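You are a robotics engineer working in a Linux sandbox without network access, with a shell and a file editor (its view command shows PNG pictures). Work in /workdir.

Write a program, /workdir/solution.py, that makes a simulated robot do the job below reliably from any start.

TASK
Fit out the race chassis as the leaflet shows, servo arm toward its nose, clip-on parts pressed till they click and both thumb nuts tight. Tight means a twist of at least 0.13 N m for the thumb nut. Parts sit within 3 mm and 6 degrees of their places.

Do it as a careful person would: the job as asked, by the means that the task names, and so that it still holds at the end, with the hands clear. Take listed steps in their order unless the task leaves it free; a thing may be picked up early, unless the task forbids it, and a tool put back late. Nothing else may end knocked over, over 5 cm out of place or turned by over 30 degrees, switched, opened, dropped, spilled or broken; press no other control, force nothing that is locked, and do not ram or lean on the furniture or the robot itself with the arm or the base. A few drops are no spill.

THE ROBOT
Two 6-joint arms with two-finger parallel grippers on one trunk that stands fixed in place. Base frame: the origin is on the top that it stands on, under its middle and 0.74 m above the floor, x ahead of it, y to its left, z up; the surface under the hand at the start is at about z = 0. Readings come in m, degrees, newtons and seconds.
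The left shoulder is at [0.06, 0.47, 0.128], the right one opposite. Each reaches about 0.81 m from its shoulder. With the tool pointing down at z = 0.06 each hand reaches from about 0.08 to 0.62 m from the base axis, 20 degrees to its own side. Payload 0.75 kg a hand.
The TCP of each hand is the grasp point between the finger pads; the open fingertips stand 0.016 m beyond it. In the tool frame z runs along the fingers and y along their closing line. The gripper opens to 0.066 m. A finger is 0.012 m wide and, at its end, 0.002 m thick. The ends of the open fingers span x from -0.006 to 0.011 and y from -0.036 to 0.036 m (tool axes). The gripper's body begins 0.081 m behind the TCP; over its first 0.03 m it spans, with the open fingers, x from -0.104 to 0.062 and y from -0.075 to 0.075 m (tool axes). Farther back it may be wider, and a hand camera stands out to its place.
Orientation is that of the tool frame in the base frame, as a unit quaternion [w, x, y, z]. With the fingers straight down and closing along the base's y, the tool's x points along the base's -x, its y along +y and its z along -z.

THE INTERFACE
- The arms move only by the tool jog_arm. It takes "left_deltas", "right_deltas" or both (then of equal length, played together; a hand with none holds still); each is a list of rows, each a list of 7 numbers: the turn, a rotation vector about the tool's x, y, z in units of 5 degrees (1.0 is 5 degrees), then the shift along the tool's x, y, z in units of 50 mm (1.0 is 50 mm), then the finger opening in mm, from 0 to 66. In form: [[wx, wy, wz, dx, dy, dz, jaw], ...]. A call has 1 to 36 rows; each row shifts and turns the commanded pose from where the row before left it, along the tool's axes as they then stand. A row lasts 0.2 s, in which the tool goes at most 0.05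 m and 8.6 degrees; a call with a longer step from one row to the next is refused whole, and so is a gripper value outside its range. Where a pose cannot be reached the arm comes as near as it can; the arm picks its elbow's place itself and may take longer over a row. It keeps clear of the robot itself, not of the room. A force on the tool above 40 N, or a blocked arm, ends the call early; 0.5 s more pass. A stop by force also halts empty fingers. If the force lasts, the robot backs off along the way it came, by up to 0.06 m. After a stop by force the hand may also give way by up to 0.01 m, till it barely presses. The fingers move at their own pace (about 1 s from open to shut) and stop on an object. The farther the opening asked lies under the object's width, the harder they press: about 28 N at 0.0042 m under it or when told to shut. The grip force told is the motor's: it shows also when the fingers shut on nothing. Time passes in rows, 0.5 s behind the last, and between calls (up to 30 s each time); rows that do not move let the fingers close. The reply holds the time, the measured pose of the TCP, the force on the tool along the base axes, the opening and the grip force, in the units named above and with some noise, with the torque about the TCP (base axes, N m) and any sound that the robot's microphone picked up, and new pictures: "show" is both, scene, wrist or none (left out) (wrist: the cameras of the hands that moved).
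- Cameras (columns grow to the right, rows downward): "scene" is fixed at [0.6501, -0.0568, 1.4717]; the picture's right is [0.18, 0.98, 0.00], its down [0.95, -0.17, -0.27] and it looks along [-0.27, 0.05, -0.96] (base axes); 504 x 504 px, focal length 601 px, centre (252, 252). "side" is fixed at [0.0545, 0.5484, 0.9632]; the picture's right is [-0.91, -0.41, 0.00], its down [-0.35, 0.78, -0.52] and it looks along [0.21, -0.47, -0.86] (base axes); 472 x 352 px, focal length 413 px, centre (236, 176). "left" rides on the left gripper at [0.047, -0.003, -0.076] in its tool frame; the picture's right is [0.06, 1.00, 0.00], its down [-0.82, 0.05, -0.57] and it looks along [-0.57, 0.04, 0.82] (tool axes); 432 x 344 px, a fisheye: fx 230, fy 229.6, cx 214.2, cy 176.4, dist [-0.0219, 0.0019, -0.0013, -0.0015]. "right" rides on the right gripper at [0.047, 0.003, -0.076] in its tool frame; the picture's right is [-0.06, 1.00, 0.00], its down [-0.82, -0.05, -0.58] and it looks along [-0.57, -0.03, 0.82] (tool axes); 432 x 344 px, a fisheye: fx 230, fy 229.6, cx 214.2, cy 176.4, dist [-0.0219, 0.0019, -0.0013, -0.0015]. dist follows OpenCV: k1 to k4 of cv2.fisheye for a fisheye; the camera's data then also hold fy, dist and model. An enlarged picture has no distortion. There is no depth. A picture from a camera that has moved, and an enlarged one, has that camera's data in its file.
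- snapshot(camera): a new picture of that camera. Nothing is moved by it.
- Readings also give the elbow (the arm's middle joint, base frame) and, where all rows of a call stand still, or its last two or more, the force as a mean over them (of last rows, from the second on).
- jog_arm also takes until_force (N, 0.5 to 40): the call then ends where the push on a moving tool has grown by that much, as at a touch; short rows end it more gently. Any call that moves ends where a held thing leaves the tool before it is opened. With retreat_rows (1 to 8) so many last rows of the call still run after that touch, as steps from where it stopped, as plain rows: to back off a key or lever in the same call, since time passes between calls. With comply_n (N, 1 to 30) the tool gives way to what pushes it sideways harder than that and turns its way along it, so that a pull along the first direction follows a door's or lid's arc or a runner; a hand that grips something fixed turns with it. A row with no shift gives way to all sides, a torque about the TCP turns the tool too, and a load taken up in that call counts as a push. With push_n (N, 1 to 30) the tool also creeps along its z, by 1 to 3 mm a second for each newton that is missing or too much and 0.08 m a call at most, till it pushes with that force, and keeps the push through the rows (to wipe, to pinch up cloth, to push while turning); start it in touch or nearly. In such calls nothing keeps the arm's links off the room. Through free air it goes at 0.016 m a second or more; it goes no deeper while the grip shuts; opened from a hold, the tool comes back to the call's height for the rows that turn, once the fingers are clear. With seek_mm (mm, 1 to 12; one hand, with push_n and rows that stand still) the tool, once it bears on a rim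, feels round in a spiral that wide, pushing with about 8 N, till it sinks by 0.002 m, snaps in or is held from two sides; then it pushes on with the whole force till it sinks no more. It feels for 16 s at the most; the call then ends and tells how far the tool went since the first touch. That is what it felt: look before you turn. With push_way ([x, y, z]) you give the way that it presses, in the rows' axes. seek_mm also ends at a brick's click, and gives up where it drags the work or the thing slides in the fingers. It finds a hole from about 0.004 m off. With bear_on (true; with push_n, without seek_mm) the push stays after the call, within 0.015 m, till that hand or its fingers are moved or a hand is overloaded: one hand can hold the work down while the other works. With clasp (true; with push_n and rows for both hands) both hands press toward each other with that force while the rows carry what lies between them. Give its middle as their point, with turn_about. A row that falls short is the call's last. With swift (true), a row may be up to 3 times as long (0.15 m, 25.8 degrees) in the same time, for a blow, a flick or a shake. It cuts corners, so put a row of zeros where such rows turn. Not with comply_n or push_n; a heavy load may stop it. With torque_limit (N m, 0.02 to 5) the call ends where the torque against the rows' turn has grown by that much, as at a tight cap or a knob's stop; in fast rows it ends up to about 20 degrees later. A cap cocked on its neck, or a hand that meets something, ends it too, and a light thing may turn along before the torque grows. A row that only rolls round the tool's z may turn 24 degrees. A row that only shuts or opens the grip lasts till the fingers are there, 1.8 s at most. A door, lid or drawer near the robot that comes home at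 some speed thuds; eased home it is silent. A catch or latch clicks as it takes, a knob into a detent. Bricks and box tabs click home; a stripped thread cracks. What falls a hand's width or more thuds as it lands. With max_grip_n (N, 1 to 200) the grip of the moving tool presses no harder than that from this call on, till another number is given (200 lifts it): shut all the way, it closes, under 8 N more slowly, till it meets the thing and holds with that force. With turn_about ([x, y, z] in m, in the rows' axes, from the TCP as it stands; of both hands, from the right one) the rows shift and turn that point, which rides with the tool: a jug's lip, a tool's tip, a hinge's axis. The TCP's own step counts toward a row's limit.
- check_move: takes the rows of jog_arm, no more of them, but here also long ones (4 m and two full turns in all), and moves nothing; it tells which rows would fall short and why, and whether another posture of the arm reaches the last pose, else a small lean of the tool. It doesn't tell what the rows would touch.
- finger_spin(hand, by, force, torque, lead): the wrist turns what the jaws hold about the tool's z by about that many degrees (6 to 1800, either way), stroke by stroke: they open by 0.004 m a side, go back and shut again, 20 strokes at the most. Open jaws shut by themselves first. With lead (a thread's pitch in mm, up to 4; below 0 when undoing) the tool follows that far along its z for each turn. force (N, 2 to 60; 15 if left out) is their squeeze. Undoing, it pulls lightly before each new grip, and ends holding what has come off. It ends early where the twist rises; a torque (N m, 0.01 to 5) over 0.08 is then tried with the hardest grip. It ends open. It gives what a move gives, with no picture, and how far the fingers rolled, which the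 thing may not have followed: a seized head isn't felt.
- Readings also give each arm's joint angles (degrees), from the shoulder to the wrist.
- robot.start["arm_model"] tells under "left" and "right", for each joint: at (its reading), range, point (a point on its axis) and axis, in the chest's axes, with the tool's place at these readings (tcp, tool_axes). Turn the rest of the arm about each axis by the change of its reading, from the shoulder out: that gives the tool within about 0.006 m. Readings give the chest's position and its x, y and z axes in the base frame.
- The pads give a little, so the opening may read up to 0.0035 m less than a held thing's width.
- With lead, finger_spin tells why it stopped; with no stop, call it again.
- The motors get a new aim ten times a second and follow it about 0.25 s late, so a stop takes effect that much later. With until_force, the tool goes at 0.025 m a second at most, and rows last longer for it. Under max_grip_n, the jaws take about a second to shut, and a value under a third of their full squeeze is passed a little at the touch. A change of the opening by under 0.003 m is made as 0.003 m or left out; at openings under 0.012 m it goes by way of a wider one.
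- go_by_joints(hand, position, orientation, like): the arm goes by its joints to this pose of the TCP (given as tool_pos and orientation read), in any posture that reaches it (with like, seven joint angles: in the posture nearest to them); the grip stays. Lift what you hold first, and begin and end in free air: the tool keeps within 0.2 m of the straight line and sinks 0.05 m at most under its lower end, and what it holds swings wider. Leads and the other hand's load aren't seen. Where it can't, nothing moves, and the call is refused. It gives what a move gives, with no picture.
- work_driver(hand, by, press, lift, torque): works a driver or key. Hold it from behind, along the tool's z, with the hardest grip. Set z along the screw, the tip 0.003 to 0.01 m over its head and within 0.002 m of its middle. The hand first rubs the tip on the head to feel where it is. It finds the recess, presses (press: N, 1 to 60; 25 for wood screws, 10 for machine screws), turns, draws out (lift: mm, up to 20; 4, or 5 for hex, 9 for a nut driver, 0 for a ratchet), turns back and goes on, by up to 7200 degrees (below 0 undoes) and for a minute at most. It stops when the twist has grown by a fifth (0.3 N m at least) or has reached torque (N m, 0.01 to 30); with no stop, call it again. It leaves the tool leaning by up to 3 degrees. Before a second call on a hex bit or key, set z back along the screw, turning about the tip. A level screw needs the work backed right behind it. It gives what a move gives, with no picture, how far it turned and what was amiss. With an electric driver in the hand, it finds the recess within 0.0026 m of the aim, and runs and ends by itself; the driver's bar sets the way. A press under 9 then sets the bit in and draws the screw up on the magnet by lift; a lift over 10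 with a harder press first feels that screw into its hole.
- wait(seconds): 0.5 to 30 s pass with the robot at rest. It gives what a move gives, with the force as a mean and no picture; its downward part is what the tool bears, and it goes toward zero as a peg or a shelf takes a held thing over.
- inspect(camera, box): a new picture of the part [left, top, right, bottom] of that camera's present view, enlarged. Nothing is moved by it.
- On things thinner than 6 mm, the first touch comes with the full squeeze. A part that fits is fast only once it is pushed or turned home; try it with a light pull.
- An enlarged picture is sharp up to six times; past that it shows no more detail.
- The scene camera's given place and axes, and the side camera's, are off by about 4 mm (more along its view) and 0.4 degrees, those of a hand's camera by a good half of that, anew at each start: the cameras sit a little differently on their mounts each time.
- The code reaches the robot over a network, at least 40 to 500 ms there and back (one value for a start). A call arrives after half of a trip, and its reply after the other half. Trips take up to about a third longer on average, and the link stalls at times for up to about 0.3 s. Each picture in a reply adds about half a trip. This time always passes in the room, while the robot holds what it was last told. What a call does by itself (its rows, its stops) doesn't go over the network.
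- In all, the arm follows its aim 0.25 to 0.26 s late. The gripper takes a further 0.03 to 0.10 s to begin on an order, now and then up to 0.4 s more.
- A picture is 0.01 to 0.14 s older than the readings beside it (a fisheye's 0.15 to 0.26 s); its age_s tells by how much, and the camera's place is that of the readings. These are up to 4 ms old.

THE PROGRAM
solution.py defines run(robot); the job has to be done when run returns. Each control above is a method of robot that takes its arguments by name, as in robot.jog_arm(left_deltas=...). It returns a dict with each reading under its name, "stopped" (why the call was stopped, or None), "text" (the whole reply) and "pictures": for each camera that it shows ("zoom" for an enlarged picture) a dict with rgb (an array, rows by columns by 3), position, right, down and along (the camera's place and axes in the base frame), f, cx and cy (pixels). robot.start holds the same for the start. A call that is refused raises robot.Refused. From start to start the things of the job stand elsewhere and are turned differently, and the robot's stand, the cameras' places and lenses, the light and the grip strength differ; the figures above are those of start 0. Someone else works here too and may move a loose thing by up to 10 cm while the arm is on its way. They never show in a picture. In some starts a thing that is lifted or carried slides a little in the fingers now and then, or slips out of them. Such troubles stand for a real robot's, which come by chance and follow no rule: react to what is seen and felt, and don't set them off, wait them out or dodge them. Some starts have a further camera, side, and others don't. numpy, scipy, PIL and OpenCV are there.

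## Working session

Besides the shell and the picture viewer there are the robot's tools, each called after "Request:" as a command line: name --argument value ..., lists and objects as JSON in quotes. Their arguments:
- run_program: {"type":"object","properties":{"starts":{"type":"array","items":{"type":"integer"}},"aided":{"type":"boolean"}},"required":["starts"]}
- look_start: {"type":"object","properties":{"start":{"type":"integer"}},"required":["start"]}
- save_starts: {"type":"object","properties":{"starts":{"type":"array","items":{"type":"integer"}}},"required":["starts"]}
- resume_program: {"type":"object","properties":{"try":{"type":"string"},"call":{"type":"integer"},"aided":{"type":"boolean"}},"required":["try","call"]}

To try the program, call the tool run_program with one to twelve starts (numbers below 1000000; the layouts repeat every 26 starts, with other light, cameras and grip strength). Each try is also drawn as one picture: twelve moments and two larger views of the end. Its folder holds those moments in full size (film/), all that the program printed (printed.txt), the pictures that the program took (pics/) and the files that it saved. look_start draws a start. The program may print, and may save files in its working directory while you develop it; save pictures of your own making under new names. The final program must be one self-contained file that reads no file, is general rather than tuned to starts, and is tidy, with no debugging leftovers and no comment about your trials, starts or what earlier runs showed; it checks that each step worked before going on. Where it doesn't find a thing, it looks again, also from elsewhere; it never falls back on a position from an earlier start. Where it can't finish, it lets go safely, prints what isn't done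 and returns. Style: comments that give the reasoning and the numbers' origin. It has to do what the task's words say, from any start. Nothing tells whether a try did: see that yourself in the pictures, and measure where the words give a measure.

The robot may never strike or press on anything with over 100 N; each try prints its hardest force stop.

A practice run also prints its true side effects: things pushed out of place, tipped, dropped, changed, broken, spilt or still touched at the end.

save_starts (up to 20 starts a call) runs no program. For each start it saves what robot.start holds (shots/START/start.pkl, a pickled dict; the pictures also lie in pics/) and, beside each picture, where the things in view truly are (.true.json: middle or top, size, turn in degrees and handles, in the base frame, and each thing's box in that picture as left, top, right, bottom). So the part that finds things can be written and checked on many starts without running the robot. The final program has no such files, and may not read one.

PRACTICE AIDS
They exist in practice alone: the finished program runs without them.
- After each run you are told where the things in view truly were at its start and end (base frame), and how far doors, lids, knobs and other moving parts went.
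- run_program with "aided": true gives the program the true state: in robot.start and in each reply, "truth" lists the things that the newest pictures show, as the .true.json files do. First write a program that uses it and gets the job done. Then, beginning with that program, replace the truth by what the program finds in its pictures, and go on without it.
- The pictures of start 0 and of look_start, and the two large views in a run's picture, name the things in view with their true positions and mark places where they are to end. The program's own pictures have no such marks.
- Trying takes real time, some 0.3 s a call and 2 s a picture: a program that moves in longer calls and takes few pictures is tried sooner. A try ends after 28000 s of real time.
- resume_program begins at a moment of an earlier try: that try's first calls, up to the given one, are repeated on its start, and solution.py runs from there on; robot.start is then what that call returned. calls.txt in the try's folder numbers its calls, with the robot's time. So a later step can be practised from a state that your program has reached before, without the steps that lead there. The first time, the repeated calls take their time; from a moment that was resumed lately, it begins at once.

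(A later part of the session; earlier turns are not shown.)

Request:
run_program --starts '[182,183,184,185,186,187,188,189,190,191,192,193]'

```text
start 182: the program ran to its end; ended at 2142 s after 986 calls; force stops 0; side effects: none; picture: runs/059_start182/film.png
truly, at the start (base frame, m): steering servo middle [0.257, 0.241, 0.028], turned 24.0 degrees; radio receiver middle [0.286, 0.314, 0.014], turned -117.0 degrees; speed controller middle [0.524, 0.297, 0.016], turned -174.0 degrees; brushless motor middle [0.235, -0.381, 0.024], turned -89.0 degrees; race battery middle [0.251, -0.297, 0.019], turned -89.0 degrees; battery brace middle [0.449, -0.406, 0.014], turned 69.0 degrees; buggy wing middle [0.455, -0.309, 0.02], turned 98.0 degrees; servo arm middle [0.451, 0.237, 0.013], turned -45.0 degrees; receiver cover middle [0.276, 0.388, 0.016], turned 85.0 degrees; cooling fan middle [0.463, 0.385, 0.012], turned 95.0 degrees; heat sink middle [0.331, -0.398, 0.022], turned 128.0 degrees; thumb nut middle [0.512, 0.247, 0.013], turned -73.0 degrees; thumb nut middle [0.438, 0.295, 0.013], turned -30.0 degrees; wing clamp middle [0.363, 0.274, 0.013], turned -139.0 degrees; race chassis middle [0.375, -0.015, 0.052], turned -90.0 degrees; set-up jig middle [0.375, -0.004, 0.007], turned -90.0 degrees
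truly, at the end (base frame, m): steering servo middle [0.374, 0.099, 0.05], turned -90.0 degrees; radio receiver middle [0.345, 0.056, 0.036], turned -91.0 degrees; speed controller middle [0.403, 0.055, 0.039], turned -90.0 degrees; brushless motor middle [0.367, -0.075, 0.046], turned -90.0 degrees; race battery middle [0.374, -0.013, 0.041], turned -90.0 degrees; battery brace middle [0.375, -0.013, 0.06], turned -90.0 degrees; buggy wing middle [0.373, -0.202, 0.101], turned -90.0 degrees; servo arm middle [0.384, 0.107, 0.074], turned -90.0 degrees; receiver cover middle [0.345, 0.055, 0.039], turned 90.0 degrees; cooling fan middle [0.403, 0.055, 0.053], turned 179.0 degrees; heat sink middle [0.374, -0.075, 0.055], turned 90.0 degrees; thumb nut middle [0.314, -0.013, 0.063], turned -160.0 degrees; thumb nut middle [0.434, -0.013, 0.063], turned 162.0 degrees; wing clamp middle [0.373, -0.189, 0.097], turned -90.0 degrees; sensor plug middle [0.285, 0.485, 0.006], turned 90.0 degrees; sensor plug middle [0.285, 0.527, 0.006], turned 90.0 degrees
The chassis is fitted out.

start 183: the program ran to its end; ended at 2273 s after 1047 calls; force stops 0; side effects: none; picture: runs/059_start183/film.png
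truly, at the start (base frame, m): steering servo middle [0.234, 0.149, 0.028], turned -90.0 degrees; radio receiver middle [0.423, 0.197, 0.014], turned 147.0 degrees; speed controller middle [0.388, 0.136, 0.017], turned 63.0 degrees; brushless motor middle [0.247, -0.488, 0.024], turned -98.0 degrees; race battery middle [0.232, -0.395, 0.019], turned -28.0 degrees; battery brace middle [0.455, -0.508, 0.014], turned -98.0 degrees; buggy wing middle [0.433, -0.43, 0.02], turned -98.0 degrees; servo arm middle [0.306, 0.17, 0.013], turned 108.0 degrees; receiver cover middle [0.248, 0.282, 0.015], turned 85.0 degrees; cooling fan middle [0.305, 0.261, 0.012], turned 77.0 degrees; heat sink middle [0.307, -0.399, 0.022], turned -112.0 degrees; thumb nut middle [0.485, 0.132, 0.009], turned -94.0 degrees; thumb nut middle [0.349, 0.271, 0.013], turned 179.0 degrees; wing clamp middle [0.436, 0.28, 0.011], turned 131.0 degrees; race chassis middle [0.325, -0.115, 0.052], turned -90.0 degrees; radio parts board middle [0.339, 0.192, 0.003], turned -90.0 degrees
truly, at the end (base frame, m): steering servo middle [0.325, -0.003, 0.05], turned -90.0 degrees; radio receiver middle [0.295, -0.047, 0.036], turned -90.0 degrees; speed controller middle [0.353, -0.047, 0.039], turned 90.0 degrees; brushless motor middle [0.317, -0.177, 0.046], turned -90.0 degrees; race battery middle [0.324, -0.115, 0.041], turned -90.0 degrees; battery brace middle [0.325, -0.115, 0.06], turned -90.0 degrees; buggy wing middle [0.324, -0.303, 0.101], turned -90.0 degrees; servo arm middle [0.334, 0.005, 0.074], turned -90.0 degrees; receiver cover middle [0.295, -0.047, 0.039], turned -90.0 degrees; cooling fan middle [0.353, -0.047, 0.053], turned -90.0 degrees; heat sink middle [0.324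, -0.177, 0.055], turned 90.0 degrees; thumb nut middle [0.384, -0.115, 0.063], turned 112.0 degrees; thumb nut middle [0.264, -0.115, 0.063], turned -159.0 degrees; wing clamp middle [0.324, -0.291, 0.097], turned -90.0 degrees; blue phase plug middle [0.232, 0.471, 0.006], turned 90.0 degrees; sensor plug middle [0.235, 0.427, 0.006], turned 90.0 degrees
nut: the fingers don't get round it; trying again
The chassis is fitted out.

start 184: the program ran to its end; ended at 2235 s after 1053 calls; force stops 0; side effects: none; picture: runs/059_start184/film.png
truly, at the start (base frame, m): steering servo middle [0.231, 0.255, 0.028], turned -95.0 degrees; radio receiver middle [0.231, 0.213, 0.012], turned -167.0 degrees; speed controller middle [0.383, 0.245, 0.017], turned 162.0 degrees; brushless motor middle [0.212, -0.372, 0.024], turned -89.0 degrees; race battery middle [0.246, -0.269, 0.019], turned -92.0 degrees; battery brace middle [0.352, -0.402, 0.014], turned -163.0 degrees; buggy wing middle [0.387, -0.287, 0.02], turned -89.0 degrees; servo arm middle [0.486, 0.255, 0.006], turned -90.0 degrees; receiver cover middle [0.299, 0.384, 0.015], turned -129.0 degrees; cooling fan middle [0.366, 0.322, 0.012], turned -95.0 degrees; heat sink middle [0.413, -0.413, 0.019], turned -107.0 degrees; thumb nut middle [0.418, 0.315, 0.013], turned 12.0 degrees; thumb nut middle [0.327, 0.247, 0.013], turned 90.0 degrees; wing clamp middle [0.468, 0.334, 0.013], turned -148.0 degrees; race chassis middle [0.325, -0.015, 0.052], turned -90.0 degrees; set-up jig middle [0.325, -0.004, 0.007], turned -90.0 degrees
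truly, at the end (base frame, m): steering servo middle [0.325, 0.098, 0.05], turned -90.0 degrees; radio receiver middle [0.296, 0.054, 0.036], turned -90.0 degrees; speed controller middle [0.354, 0.053, 0.039], turned 90.0 degrees; brushless motor middle [0.317, -0.076, 0.046], turned -90.0 degrees; race battery middle [0.324, -0.014, 0.041], turned -90.0 degrees; battery brace middle [0.325, -0.013, 0.06], turned -90.0 degrees; buggy wing middle [0.324, -0.203, 0.101], turned -90.0 degrees; servo arm middle [0.334, 0.106, 0.074], turned -89.0 degrees; receiver cover middle [0.296, 0.054, 0.039], turned 90.0 degrees; cooling fan middle [0.354, 0.053, 0.053], turned 180.0 degrees; heat sink middle [0.324, -0.076, 0.055], turned 90.0 degrees; thumb nut middle [0.265, -0.014, 0.063], turned -132.0 degrees; thumb nut middle [0.385, -0.015, 0.063], turned -65.0 degrees; wing clamp middle [0.324, -0.19, 0.097], turned 90.0 degrees; sensor plug middle [0.235, 0.485, 0.006], turned 90.0 degrees; sensor plug middle [0.235, 0.527, 0.006], turned 90.0 degrees
servo arm: stopped in row 3 (left hand): the held thing left the tool; the commanded pose is now the measured one; trying again
The chassis is fitted out.

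start 185: the program ran to its end; ended at 2101 s after 1005 calls; force stops 0; side effects: none; picture: runs/059_start185/film.png
truly, at the start (base frame, m): steering servo middle [0.273, 0.127, 0.028], turned -48.0 degrees; radio receiver middle [0.272, 0.25, 0.014], turned -136.0 degrees; speed controller middle [0.468, 0.161, 0.017], turned -176.0 degrees; brushless motor middle [0.237, -0.491, 0.022], turned -83.0 degrees; race battery middle [0.303, -0.388, 0.019], turned -90.0 degrees; battery brace middle [0.496, -0.51, 0.014], turned 145.0 degrees; buggy wing middle [0.461, -0.388, 0.02], turned -90.0 degrees; servo arm middle [0.329, 0.135, 0.013], turned -131.0 degrees; receiver cover middle [0.341, 0.287, 0.015], turned -148.0 degrees; cooling fan middle [0.388, 0.219, 0.012], turned -65.0 degrees; heat sink middle [0.411, -0.517, 0.019], turned -112.0 degrees; thumb nut middle [0.5, 0.11, 0.009], turned -61.0 degrees; thumb nut middle [0.531, 0.162, 0.008], turned -132.0 degrees; wing clamp middle [0.51, 0.248, 0.013], turned 0.0 degrees; race chassis middle [0.375, -0.115, 0.052], turned -90.0 degrees; set-up jig middle [0.375, -0.104, 0.007], turned -90.0 degrees
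truly, at the end (base frame, m): steering servo middle [0.373, -0.003, 0.05], turned -90.0 degrees; radio receiver middle [0.345, -0.047, 0.036], turned -90.0 degrees; speed controller middle [0.402, -0.047, 0.039], turned 90.0 degrees; brushless motor middle [0.367, -0.177, 0.046], turned -90.0 degrees; race battery middle [0.373, -0.116, 0.041], turned -90.0 degrees; battery brace middle [0.374, -0.115, 0.06], turned -90.0 degrees; buggy wing middle [0.373, -0.304, 0.101], turned -90.0 degrees; servo arm middle [0.384, 0.005, 0.074], turned -90.0 degrees; receiver cover middle [0.345, -0.047, 0.039], turned 89.0 degrees; cooling fan middle [0.402, -0.047, 0.053], turned 180.0 degrees; heat sink middle [0.374, -0.177, 0.055], turned 90.0 degrees; thumb nut middle [0.314, -0.115, 0.063], turned -68.0 degrees; thumb nut middle [0.434, -0.115, 0.063], turned -128.0 degrees; wing clamp middle [0.374, -0.291, 0.097], turned 90.0 degrees; blue phase plug middle [0.282, 0.471, 0.006], turned 90.0 degrees; sensor plug middle [0.284, 0.427, 0.006], turned 90.0 degrees
The chassis is fitted out.

start 186: the program ran to its end; ended at 1900 s after 919 calls; force stops 0; side effects: none; picture: runs/059_start186/film.png
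truly, at the start (base frame, m): steering servo middle [0.235, 0.271, 0.028], turned -174.0 degrees; radio receiver middle [0.205, 0.348, 0.014], turned 35.0 degrees; speed controller middle [0.351, 0.284, 0.017], turned 154.0 degrees; brushless motor middle [0.235, -0.371, 0.024], turned -90.0 degrees; race battery middle [0.213, -0.273, 0.019], turned -180.0 degrees; battery brace middle [0.443, -0.362, 0.014], turned -90.0 degrees; buggy wing middle [0.411, -0.288, 0.02], turned -90.0 degrees; servo arm middle [0.413, 0.255, 0.013], turned -78.0 degrees; receiver cover middle [0.274, 0.36, 0.017], turned -137.0 degrees; cooling fan middle [0.365, 0.372, 0.012], turned -44.0 degrees; heat sink middle [0.478, -0.418, 0.019], turned -128.0 degrees; thumb nut middle [0.469, 0.266, 0.013], turned -167.0 degrees; thumb nut middle [0.425, 0.316, 0.013], turned -85.0 degrees; wing clamp middle [0.427, 0.368, 0.013], turned -85.0 degrees; race chassis middle [0.325, -0.015, 0.052], turned -90.0 degrees; set-up jig middle [0.325, -0.004, 0.007], turned -90.0 degrees
truly, at the end (base frame, m): steering servo middle [0.325, 0.094, 0.05], turned -90.0 degrees; radio receiver middle [0.296, 0.05, 0.036], turned -90.0 degrees; speed controller middle [0.354, 0.05, 0.039], turned 90.0 degrees; brushless motor middle [0.318, -0.08, 0.046], turned -90.0 degrees; race battery middle [0.324, -0.019, 0.041], turned -90.0 degrees; battery brace middle [0.325, -0.019, 0.06], turned -90.0 degrees; buggy wing middle [0.326, -0.207, 0.101], turned -90.0 degrees; servo arm middle [0.335, 0.102, 0.074], turned -90.0 degrees; receiver cover middle [0.296, 0.05, 0.039], turned 89.0 degrees; cooling fan middle [0.354, 0.05, 0.053], turned -90.0 degrees; heat sink middle [0.325, -0.08, 0.055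], turned 90.0 degrees; thumb nut middle [0.265, -0.019, 0.063], turned -74.0 degrees; thumb nut middle [0.385, -0.018, 0.063], turned -64.0 degrees; wing clamp middle [0.325, -0.194, 0.097], turned 90.0 degrees; sensor plug middle [0.234, 0.485, 0.006], turned 90.0 degrees; sensor plug middle [0.234, 0.527, 0.006], turned 90.0 degrees
speed controller: it isn't where it was; trying again
The chassis is fitted out.

start 187: the program ran to its end; ended at 2063 s after 1042 calls; force stops 0; side effects: none; picture: runs/059_start187/film.png
truly, at the start (base frame, m): steering servo middle [0.283, 0.318, 0.028], turned -123.0 degrees; radio receiver middle [0.263, 0.414, 0.014], turned 95.0 degrees; speed controller middle [0.388, 0.308, 0.017], turned 54.0 degrees; brushless motor middle [0.279, -0.323, 0.024], turned 94.0 degrees; race battery middle [0.243, -0.218, 0.018], turned 108.0 degrees; battery brace middle [0.429, -0.367, 0.013], turned -172.0 degrees; buggy wing middle [0.578, -0.283, 0.019], turned 146.0 degrees; servo arm middle [0.278, 0.251, 0.006], turned -14.0 degrees; receiver cover middle [0.332, 0.375, 0.017], turned -92.0 degrees; cooling fan middle [0.402, 0.374, 0.012], turned -92.0 degrees; heat sink middle [0.409, -0.253, 0.022], turned -14.0 degrees; thumb nut middle [0.523, 0.291, 0.009], turned 90.0 degrees; thumb nut middle [0.471, 0.34, 0.013], turned -92.0 degrees; wing clamp middle [0.479, 0.391, 0.013], turned -92.0 degrees; race chassis middle [0.375, 0.035, 0.052], turned -90.0 degrees; set-up jig middle [0.375, 0.046, 0.007], turned -90.0 degrees
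truly, at the end (base frame, m): steering servo middle [0.375, 0.149, 0.05], turned -91.0 degrees; radio receiver middle [0.346, 0.105, 0.036], turned -90.0 degrees; speed controller middle [0.403, 0.105, 0.039], turned -90.0 degrees; brushless motor middle [0.368, -0.025, 0.046], turned -90.0 degrees; race battery middle [0.374, 0.037, 0.041], turned -90.0 degrees; battery brace middle [0.374, 0.036, 0.06], turned -90.0 degrees; buggy wing middle [0.373, -0.152, 0.101], turned -90.0 degrees; servo arm middle [0.385, 0.156, 0.074], turned -91.0 degrees; receiver cover middle [0.345, 0.105, 0.039], turned -90.0 degrees; cooling fan middle [0.403, 0.105, 0.053], turned 90.0 degrees; heat sink middle [0.374, -0.025, 0.055], turned -90.0 degrees; thumb nut middle [0.314, 0.037, 0.063], turned 127.0 degrees; thumb nut middle [0.434, 0.037, 0.063], turned -26.0 degrees; wing clamp middle [0.374, -0.139, 0.097], turned 90.0 degrees; sensor plug middle [0.284, 0.535, 0.006], turned 90.0 degrees; sensor plug middle [0.284, 0.577, 0.006], turned 90.0 degrees
nut: it isn't where it was; trying again
The chassis is fitted out.

start 188: the program ran to its end; ended at 2064 s after 1035 calls; force stops 0; side effects: none; picture: runs/059_start188/film.png
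truly, at the start (base frame, m): steering servo middle [0.213, 0.21, 0.028], turned -100.0 degrees; radio receiver middle [0.445, 0.199, 0.014], turned -175.0 degrees; speed controller middle [0.365, 0.322, 0.015], turned 157.0 degrees; brushless motor middle [0.316, -0.476, 0.024], turned 157.0 degrees; race battery middle [0.215, -0.367, 0.019], turned 114.0 degrees; battery brace middle [0.521, -0.45, 0.013], turned -84.0 degrees; buggy wing middle [0.411, -0.388, 0.02], turned -90.0 degrees; servo arm middle [0.295, 0.209, 0.013], turned 128.0 degrees; receiver cover middle [0.207, 0.279, 0.017], turned -95.0 degrees; cooling fan middle [0.326, 0.255, 0.012], turned -81.0 degrees; heat sink middle [0.482, -0.511, 0.022], turned -149.0 degrees; thumb nut middle [0.346, 0.197, 0.013], turned -90.0 degrees; thumb nut middle [0.356, 0.141, 0.009], turned -119.0 degrees; wing clamp middle [0.431, 0.272, 0.013], turned -100.0 degrees; motor parts board middle [0.357, -0.424, 0.008], turned -90.0 degrees; race chassis middle [0.325, -0.115, 0.052], turned -90.0 degrees
truly, at the end (base frame, m): steering servo middle [0.324, -0.002, 0.05], turned -90.0 degrees; radio receiver middle [0.296, -0.047, 0.036], turned -90.0 degrees; speed controller middle [0.353, -0.046, 0.039], turned -90.0 degrees; brushless motor middle [0.318, -0.177, 0.046], turned -90.0 degrees; race battery middle [0.324, -0.115, 0.041], turned -90.0 degrees; battery brace middle [0.324, -0.116, 0.06], turned 90.0 degrees; buggy wing middle [0.324, -0.303, 0.101], turned -90.0 degrees; servo arm middle [0.334, 0.006, 0.074], turned -87.0 degrees; receiver cover middle [0.295, -0.047, 0.039], turned -90.0 degrees; cooling fan middle [0.353, -0.046, 0.053], turned 180.0 degrees; heat sink middle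 [0.324, -0.177, 0.055], turned 90.0 degrees; thumb nut middle [0.384, -0.115, 0.063], turned -104.0 degrees; thumb nut middle [0.264, -0.115, 0.063], turned -59.0 degrees; wing clamp middle [0.325, -0.291, 0.097], turned 90.0 degrees; blue phase plug middle [0.232, 0.471, 0.006], turned 90.0 degrees; sensor plug middle [0.235, 0.427, 0.006], turned 90.0 degrees
The chassis is fitted out.

start 189: the program ran to its end; ended at 2328 s after 1029 calls; force stops 0; side effects: none; picture: runs/059_start189/film.png
truly, at the start (base frame, m): steering servo middle [0.251, 0.304, 0.028], turned 52.0 degrees; radio receiver middle [0.321, 0.214, 0.012], turned 175.0 degrees; speed controller middle [0.398, 0.232, 0.017], turned -100.0 degrees; brushless motor middle [0.234, -0.371, 0.024], turned -90.0 degrees; race battery middle [0.253, -0.288, 0.019], turned -90.0 degrees; battery brace middle [0.381, -0.428, 0.008], turned 86.0 degrees; buggy wing middle [0.411, -0.288, 0.02], turned -90.0 degrees; servo arm middle [0.321, 0.269, 0.013], turned 11.0 degrees; receiver cover middle [0.224, 0.382, 0.015], turned -102.0 degrees; cooling fan middle [0.376, 0.34, 0.012], turned -85.0 degrees; heat sink middle [0.468, -0.364, 0.022], turned 61.0 degrees; thumb nut middle [0.277, 0.377, 0.013], turned -22.0 degrees; thumb nut middle [0.36, 0.288, 0.013], turned 86.0 degrees; wing clamp middle [0.344, 0.379, 0.013], turned 83.0 degrees; race chassis middle [0.325, -0.015, 0.052], turned -90.0 degrees; set-up jig middle [0.325, -0.004, 0.007], turned -90.0 degrees
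truly, at the end (base frame, m): steering servo middle [0.326, 0.108, 0.05], turned -89.0 degrees; radio receiver middle [0.297, 0.064, 0.036], turned -89.0 degrees; speed controller middle [0.355, 0.064, 0.039], turned 91.0 degrees; brushless motor middle [0.321, -0.066, 0.046], turned -89.0 degrees; race battery middle [0.327, -0.004, 0.041], turned -89.0 degrees; battery brace middle [0.327, -0.005, 0.06], turned -89.0 degrees; buggy wing middle [0.329, -0.192, 0.101], turned -89.0 degrees; servo arm middle [0.335, 0.116, 0.074], turned -89.0 degrees; receiver cover middle [0.297, 0.064, 0.039], turned 91.0 degrees; cooling fan middle [0.355, 0.064, 0.053], turned 0.0 degrees; heat sink middle [0.328, -0.066, 0.055], turned -89.0 degrees; thumb nut middle [0.267, -0.004, 0.063], turned -19.0 degrees; thumb nut middle [0.387, -0.003, 0.063], turned 92.0 degrees; wing clamp middle [0.329, -0.18, 0.097], turned 91.0 degrees; sensor plug middle [0.235, 0.485, 0.006], turned 90.0 degrees; sensor plug middle [0.235, 0.527, 0.006], turned 90.0 degrees
receiver: the fingers don't get round it; trying again
cover: out of reach; trying again
wing: the arm fell behind; trying again
The chassis is fitted out.

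start 190: the program ran to its end; ended at 2093 s after 932 calls; force stops 0; side effects: none; picture: runs/059_start190/film.png
truly, at the start (base frame, m): steering servo middle [0.297, 0.199, 0.028], turned -167.0 degrees; radio receiver middle [0.285, 0.261, 0.014], turned 0.0 degrees; speed controller middle [0.267, 0.327, 0.017], turned 175.0 degrees; brushless motor middle [0.244, -0.627, 0.018], turned -97.0 degrees; race battery middle [0.486, -0.341, 0.019], turned -107.0 degrees; battery brace middle [0.353, -0.317, 0.014], turned 76.0 degrees; buggy wing middle [0.522, -0.466, 0.02], turned 92.0 degrees; servo arm middle [0.487, 0.195, 0.013], turned 66.0 degrees; receiver cover middle [0.423, 0.239, 0.017], turned -117.0 degrees; cooling fan middle [0.342, 0.298, 0.012], turned 161.0 degrees; heat sink middle [0.401, -0.469, 0.022], turned -138.0 degrees; thumb nut middle [0.525, 0.332, 0.009], turned -37.0 degrees; thumb nut middle [0.493, 0.299, 0.013], turned -2.0 degrees; wing clamp middle [0.341, 0.2, 0.013], turned -157.0 degrees; race chassis middle [0.375, -0.065, 0.052], turned -90.0 degrees; radio parts board middle [0.384, 0.264, 0.003], turned -88.0 degrees
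truly, at the end (base frame, m): steering servo middle [0.374, 0.048, 0.05], turned -90.0 degrees; radio receiver middle [0.345, 0.003, 0.036], turned -90.0 degrees; speed controller middle [0.403, 0.004, 0.039], turned -90.0 degrees; brushless motor middle [0.368, -0.126, 0.046], turned 90.0 degrees; race battery middle [0.374, -0.065, 0.041], turned -90.0 degrees; battery brace middle [0.375, -0.064, 0.06], turned 90.0 degrees; buggy wing middle [0.374, -0.253, 0.101], turned -90.0 degrees; servo arm middle [0.384, 0.056, 0.074], turned -90.0 degrees; receiver cover middle [0.345, 0.003, 0.039], turned -90.0 degrees; cooling fan middle [0.403, 0.004, 0.053], turned 90.0 degrees; heat sink middle [0.374, -0.127, 0.055], turned -90.0 degrees; thumb nut middle [0.314, -0.065, 0.063], turned -6.0 degrees; thumb nut middle [0.434, -0.064, 0.063], turned -169.0 degrees; wing clamp middle [0.375, -0.241, 0.097], turned -90.0 degrees; sensor plug middle [0.285, 0.435, 0.006], turned 90.0 degrees; sensor plug middle [0.285, 0.477, 0.006], turned 90.0 degrees
nut: it isn't where it was; trying again
The chassis is fitted out.

start 191: the program ran to its end; ended at 1803 s after 905 calls; force stops 0; side effects: none; picture: runs/059_start191/film.png
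truly, at the start (base frame, m): steering servo middle [0.248, 0.34, 0.026], turned 60.0 degrees; radio receiver middle [0.312, 0.176, 0.014], turned -117.0 degrees; speed controller middle [0.443, 0.203, 0.017], turned -170.0 degrees; brushless motor middle [0.241, -0.384, 0.023], turned 78.0 degrees; race battery middle [0.303, -0.338, 0.019], turned -90.0 degrees; battery brace middle [0.525, -0.432, 0.014], turned 60.0 degrees; buggy wing middle [0.461, -0.338, 0.02], turned -90.0 degrees; servo arm middle [0.342, 0.274, 0.013], turned 56.0 degrees; receiver cover middle [0.342, 0.329, 0.017], turned -4.0 degrees; cooling fan middle [0.405, 0.288, 0.012], turned -88.0 degrees; heat sink middle [0.382, -0.468, 0.019], turned 58.0 degrees; thumb nut middle [0.527, 0.221, 0.009], turned -93.0 degrees; thumb nut middle [0.35, 0.228, 0.013], turned 84.0 degrees; wing clamp middle [0.48, 0.311, 0.013], turned -88.0 degrees; race chassis middle [0.375, -0.065, 0.052], turned -90.0 degrees; set-up jig middle [0.375, -0.054, 0.007], turned -90.0 degrees
truly, at the end (base frame, m): steering servo middle [0.374, 0.047, 0.05], turned -90.0 degrees; radio receiver middle [0.345, 0.003, 0.036], turned -91.0 degrees; speed controller middle [0.403, 0.003, 0.039], turned 90.0 degrees; brushless motor middle [0.368, -0.127, 0.046], turned -90.0 degrees; race battery middle [0.374, -0.065, 0.041], turned -90.0 degrees; battery brace middle [0.374, -0.065, 0.06], turned 90.0 degrees; buggy wing middle [0.374, -0.254, 0.101], turned -90.0 degrees; servo arm middle [0.384, 0.055, 0.074], turned -90.0 degrees; receiver cover middle [0.345, 0.003, 0.039], turned -90.0 degrees; cooling fan middle [0.403, 0.003, 0.053], turned -91.0 degrees; heat sink middle [0.374, -0.127, 0.055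], turned -90.0 degrees; thumb nut middle [0.314, -0.065, 0.063], turned -128.0 degrees; thumb nut middle [0.434, -0.065, 0.063], turned 110.0 degrees; wing clamp middle [0.374, -0.241, 0.097], turned -90.0 degrees; sensor plug middle [0.284, 0.435, 0.006], turned 90.0 degrees; sensor plug middle [0.284, 0.477, 0.006], turned 90.0 degrees
The chassis is fitted out.

start 192: the program ran to its end; ended at 1927 s after 989 calls; force stops 0; side effects: none; picture: runs/059_start192/film.png
truly, at the start (base frame, m): steering servo middle [0.226, 0.339, 0.028], turned -100.0 degrees; radio receiver middle [0.215, 0.389, 0.014], turned 119.0 degrees; speed controller middle [0.354, 0.299, 0.017], turned 31.0 degrees; brushless motor middle [0.205, -0.322, 0.024], turned -92.0 degrees; race battery middle [0.218, -0.232, 0.019], turned 83.0 degrees; battery brace middle [0.369, -0.361, 0.014], turned 166.0 degrees; buggy wing middle [0.384, -0.244, 0.02], turned -92.0 degrees; servo arm middle [0.296, 0.331, 0.013], turned -100.0 degrees; receiver cover middle [0.296, 0.433, 0.017], turned 163.0 degrees; cooling fan middle [0.366, 0.394, 0.012], turned -100.0 degrees; heat sink middle [0.459, -0.388, 0.014], turned 177.0 degrees; thumb nut middle [0.45, 0.286, 0.013], turned -155.0 degrees; thumb nut middle [0.483, 0.385, 0.01], turned -90.0 degrees; wing clamp middle [0.421, 0.407, 0.013], turned 125.0 degrees; race chassis middle [0.325, 0.035, 0.052], turned -90.0 degrees; set-up jig middle [0.325, 0.046, 0.007], turned -90.0 degrees
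truly, at the end (base frame, m): steering servo middle [0.324, 0.149, 0.05], turned -90.0 degrees; radio receiver middle [0.295, 0.105, 0.036], turned -90.0 degrees; speed controller middle [0.354, 0.104, 0.039], turned -90.0 degrees; brushless motor middle [0.318, -0.025, 0.046], turned -90.0 degrees; race battery middle [0.324, 0.037, 0.041], turned -90.0 degrees; battery brace middle [0.324, 0.036, 0.06], turned 90.0 degrees; buggy wing middle [0.324, -0.152, 0.101], turned -90.0 degrees; servo arm middle [0.334, 0.157, 0.074], turned -89.0 degrees; receiver cover middle [0.296, 0.105, 0.039], turned 90.0 degrees; cooling fan middle [0.354, 0.104, 0.053], turned 90.0 degrees; heat sink middle [0.325, -0.025, 0.055], turned 90.0 degrees; thumb nut middle [0.385, 0.037, 0.063], turned -56.0 degrees; thumb nut middle [0.265, 0.037, 0.063], turned -61.0 degrees; wing clamp middle [0.324, -0.139, 0.097], turned 90.0 degrees; sensor plug middle [0.234, 0.535, 0.006], turned 90.0 degrees; sensor plug middle [0.234, 0.577, 0.006], turned 90.0 degrees
brace: there is no way to take it; trying again
The chassis is fitted out.

start 193: the program ran to its end; ended at 2500 s after 1140 calls; force stops 0; side effects: none; picture: runs/059_start193/film.png
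truly, at the start (base frame, m): steering servo middle [0.265, 0.273, 0.028], turned -32.0 degrees; radio receiver middle [0.43, 0.413, 0.014], turned -20.0 degrees; speed controller middle [0.407, 0.314, 0.017], turned -6.0 degrees; brushless motor middle [0.283, -0.328, 0.024], turned -89.0 degrees; race battery middle [0.299, -0.245, 0.019], turned -89.0 degrees; battery brace middle [0.48, -0.371, 0.013], turned 63.0 degrees; buggy wing middle [0.461, -0.245, 0.02], turned 90.0 degrees; servo arm middle [0.254, 0.376, 0.013], turned 37.0 degrees; receiver cover middle [0.333, 0.431, 0.016], turned 23.0 degrees; cooling fan middle [0.47, 0.3, 0.012], turned -23.0 degrees; heat sink middle [0.375, -0.327, 0.022], turned -89.0 degrees; thumb nut middle [0.573, 0.311, 0.007], turned 125.0 degrees; thumb nut middle [0.437, 0.372, 0.013], turned 0.0 degrees; wing clamp middle [0.538, 0.397, 0.008], turned 138.0 degrees; race chassis middle [0.375, 0.035, 0.052], turned -90.0 degrees; set-up jig middle [0.375, 0.046, 0.007], turned -90.0 degrees
truly, at the end (base frame, m): steering servo middle [0.374, 0.149, 0.05], turned -90.0 degrees; radio receiver middle [0.345, 0.105, 0.036], turned -90.0 degrees; speed controller middle [0.403, 0.106, 0.039], turned -90.0 degrees; brushless motor middle [0.367, -0.025, 0.046], turned -90.0 degrees; race battery middle [0.374, 0.037, 0.041], turned -90.0 degrees; battery brace middle [0.373, 0.036, 0.06], turned 90.0 degrees; buggy wing middle [0.375, -0.151, 0.101], turned -90.0 degrees; servo arm middle [0.384, 0.157, 0.074], turned -90.0 degrees; receiver cover middle [0.345, 0.105, 0.039], turned -90.0 degrees; cooling fan middle [0.403, 0.106, 0.053], turned 180.0 degrees; heat sink middle [0.374, -0.025, 0.055], turned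 90.0 degrees; thumb nut middle [0.434, 0.037, 0.063], turned -164.0 degrees; thumb nut middle [0.314, 0.037, 0.063], turned -94.0 degrees; wing clamp middle [0.374, -0.139, 0.097], turned 90.0 degrees; sensor plug middle [0.284, 0.535, 0.006], turned 90.0 degrees; sensor plug middle [0.284, 0.577, 0.006], turned 90.0 degrees
The chassis is fitted out.
```

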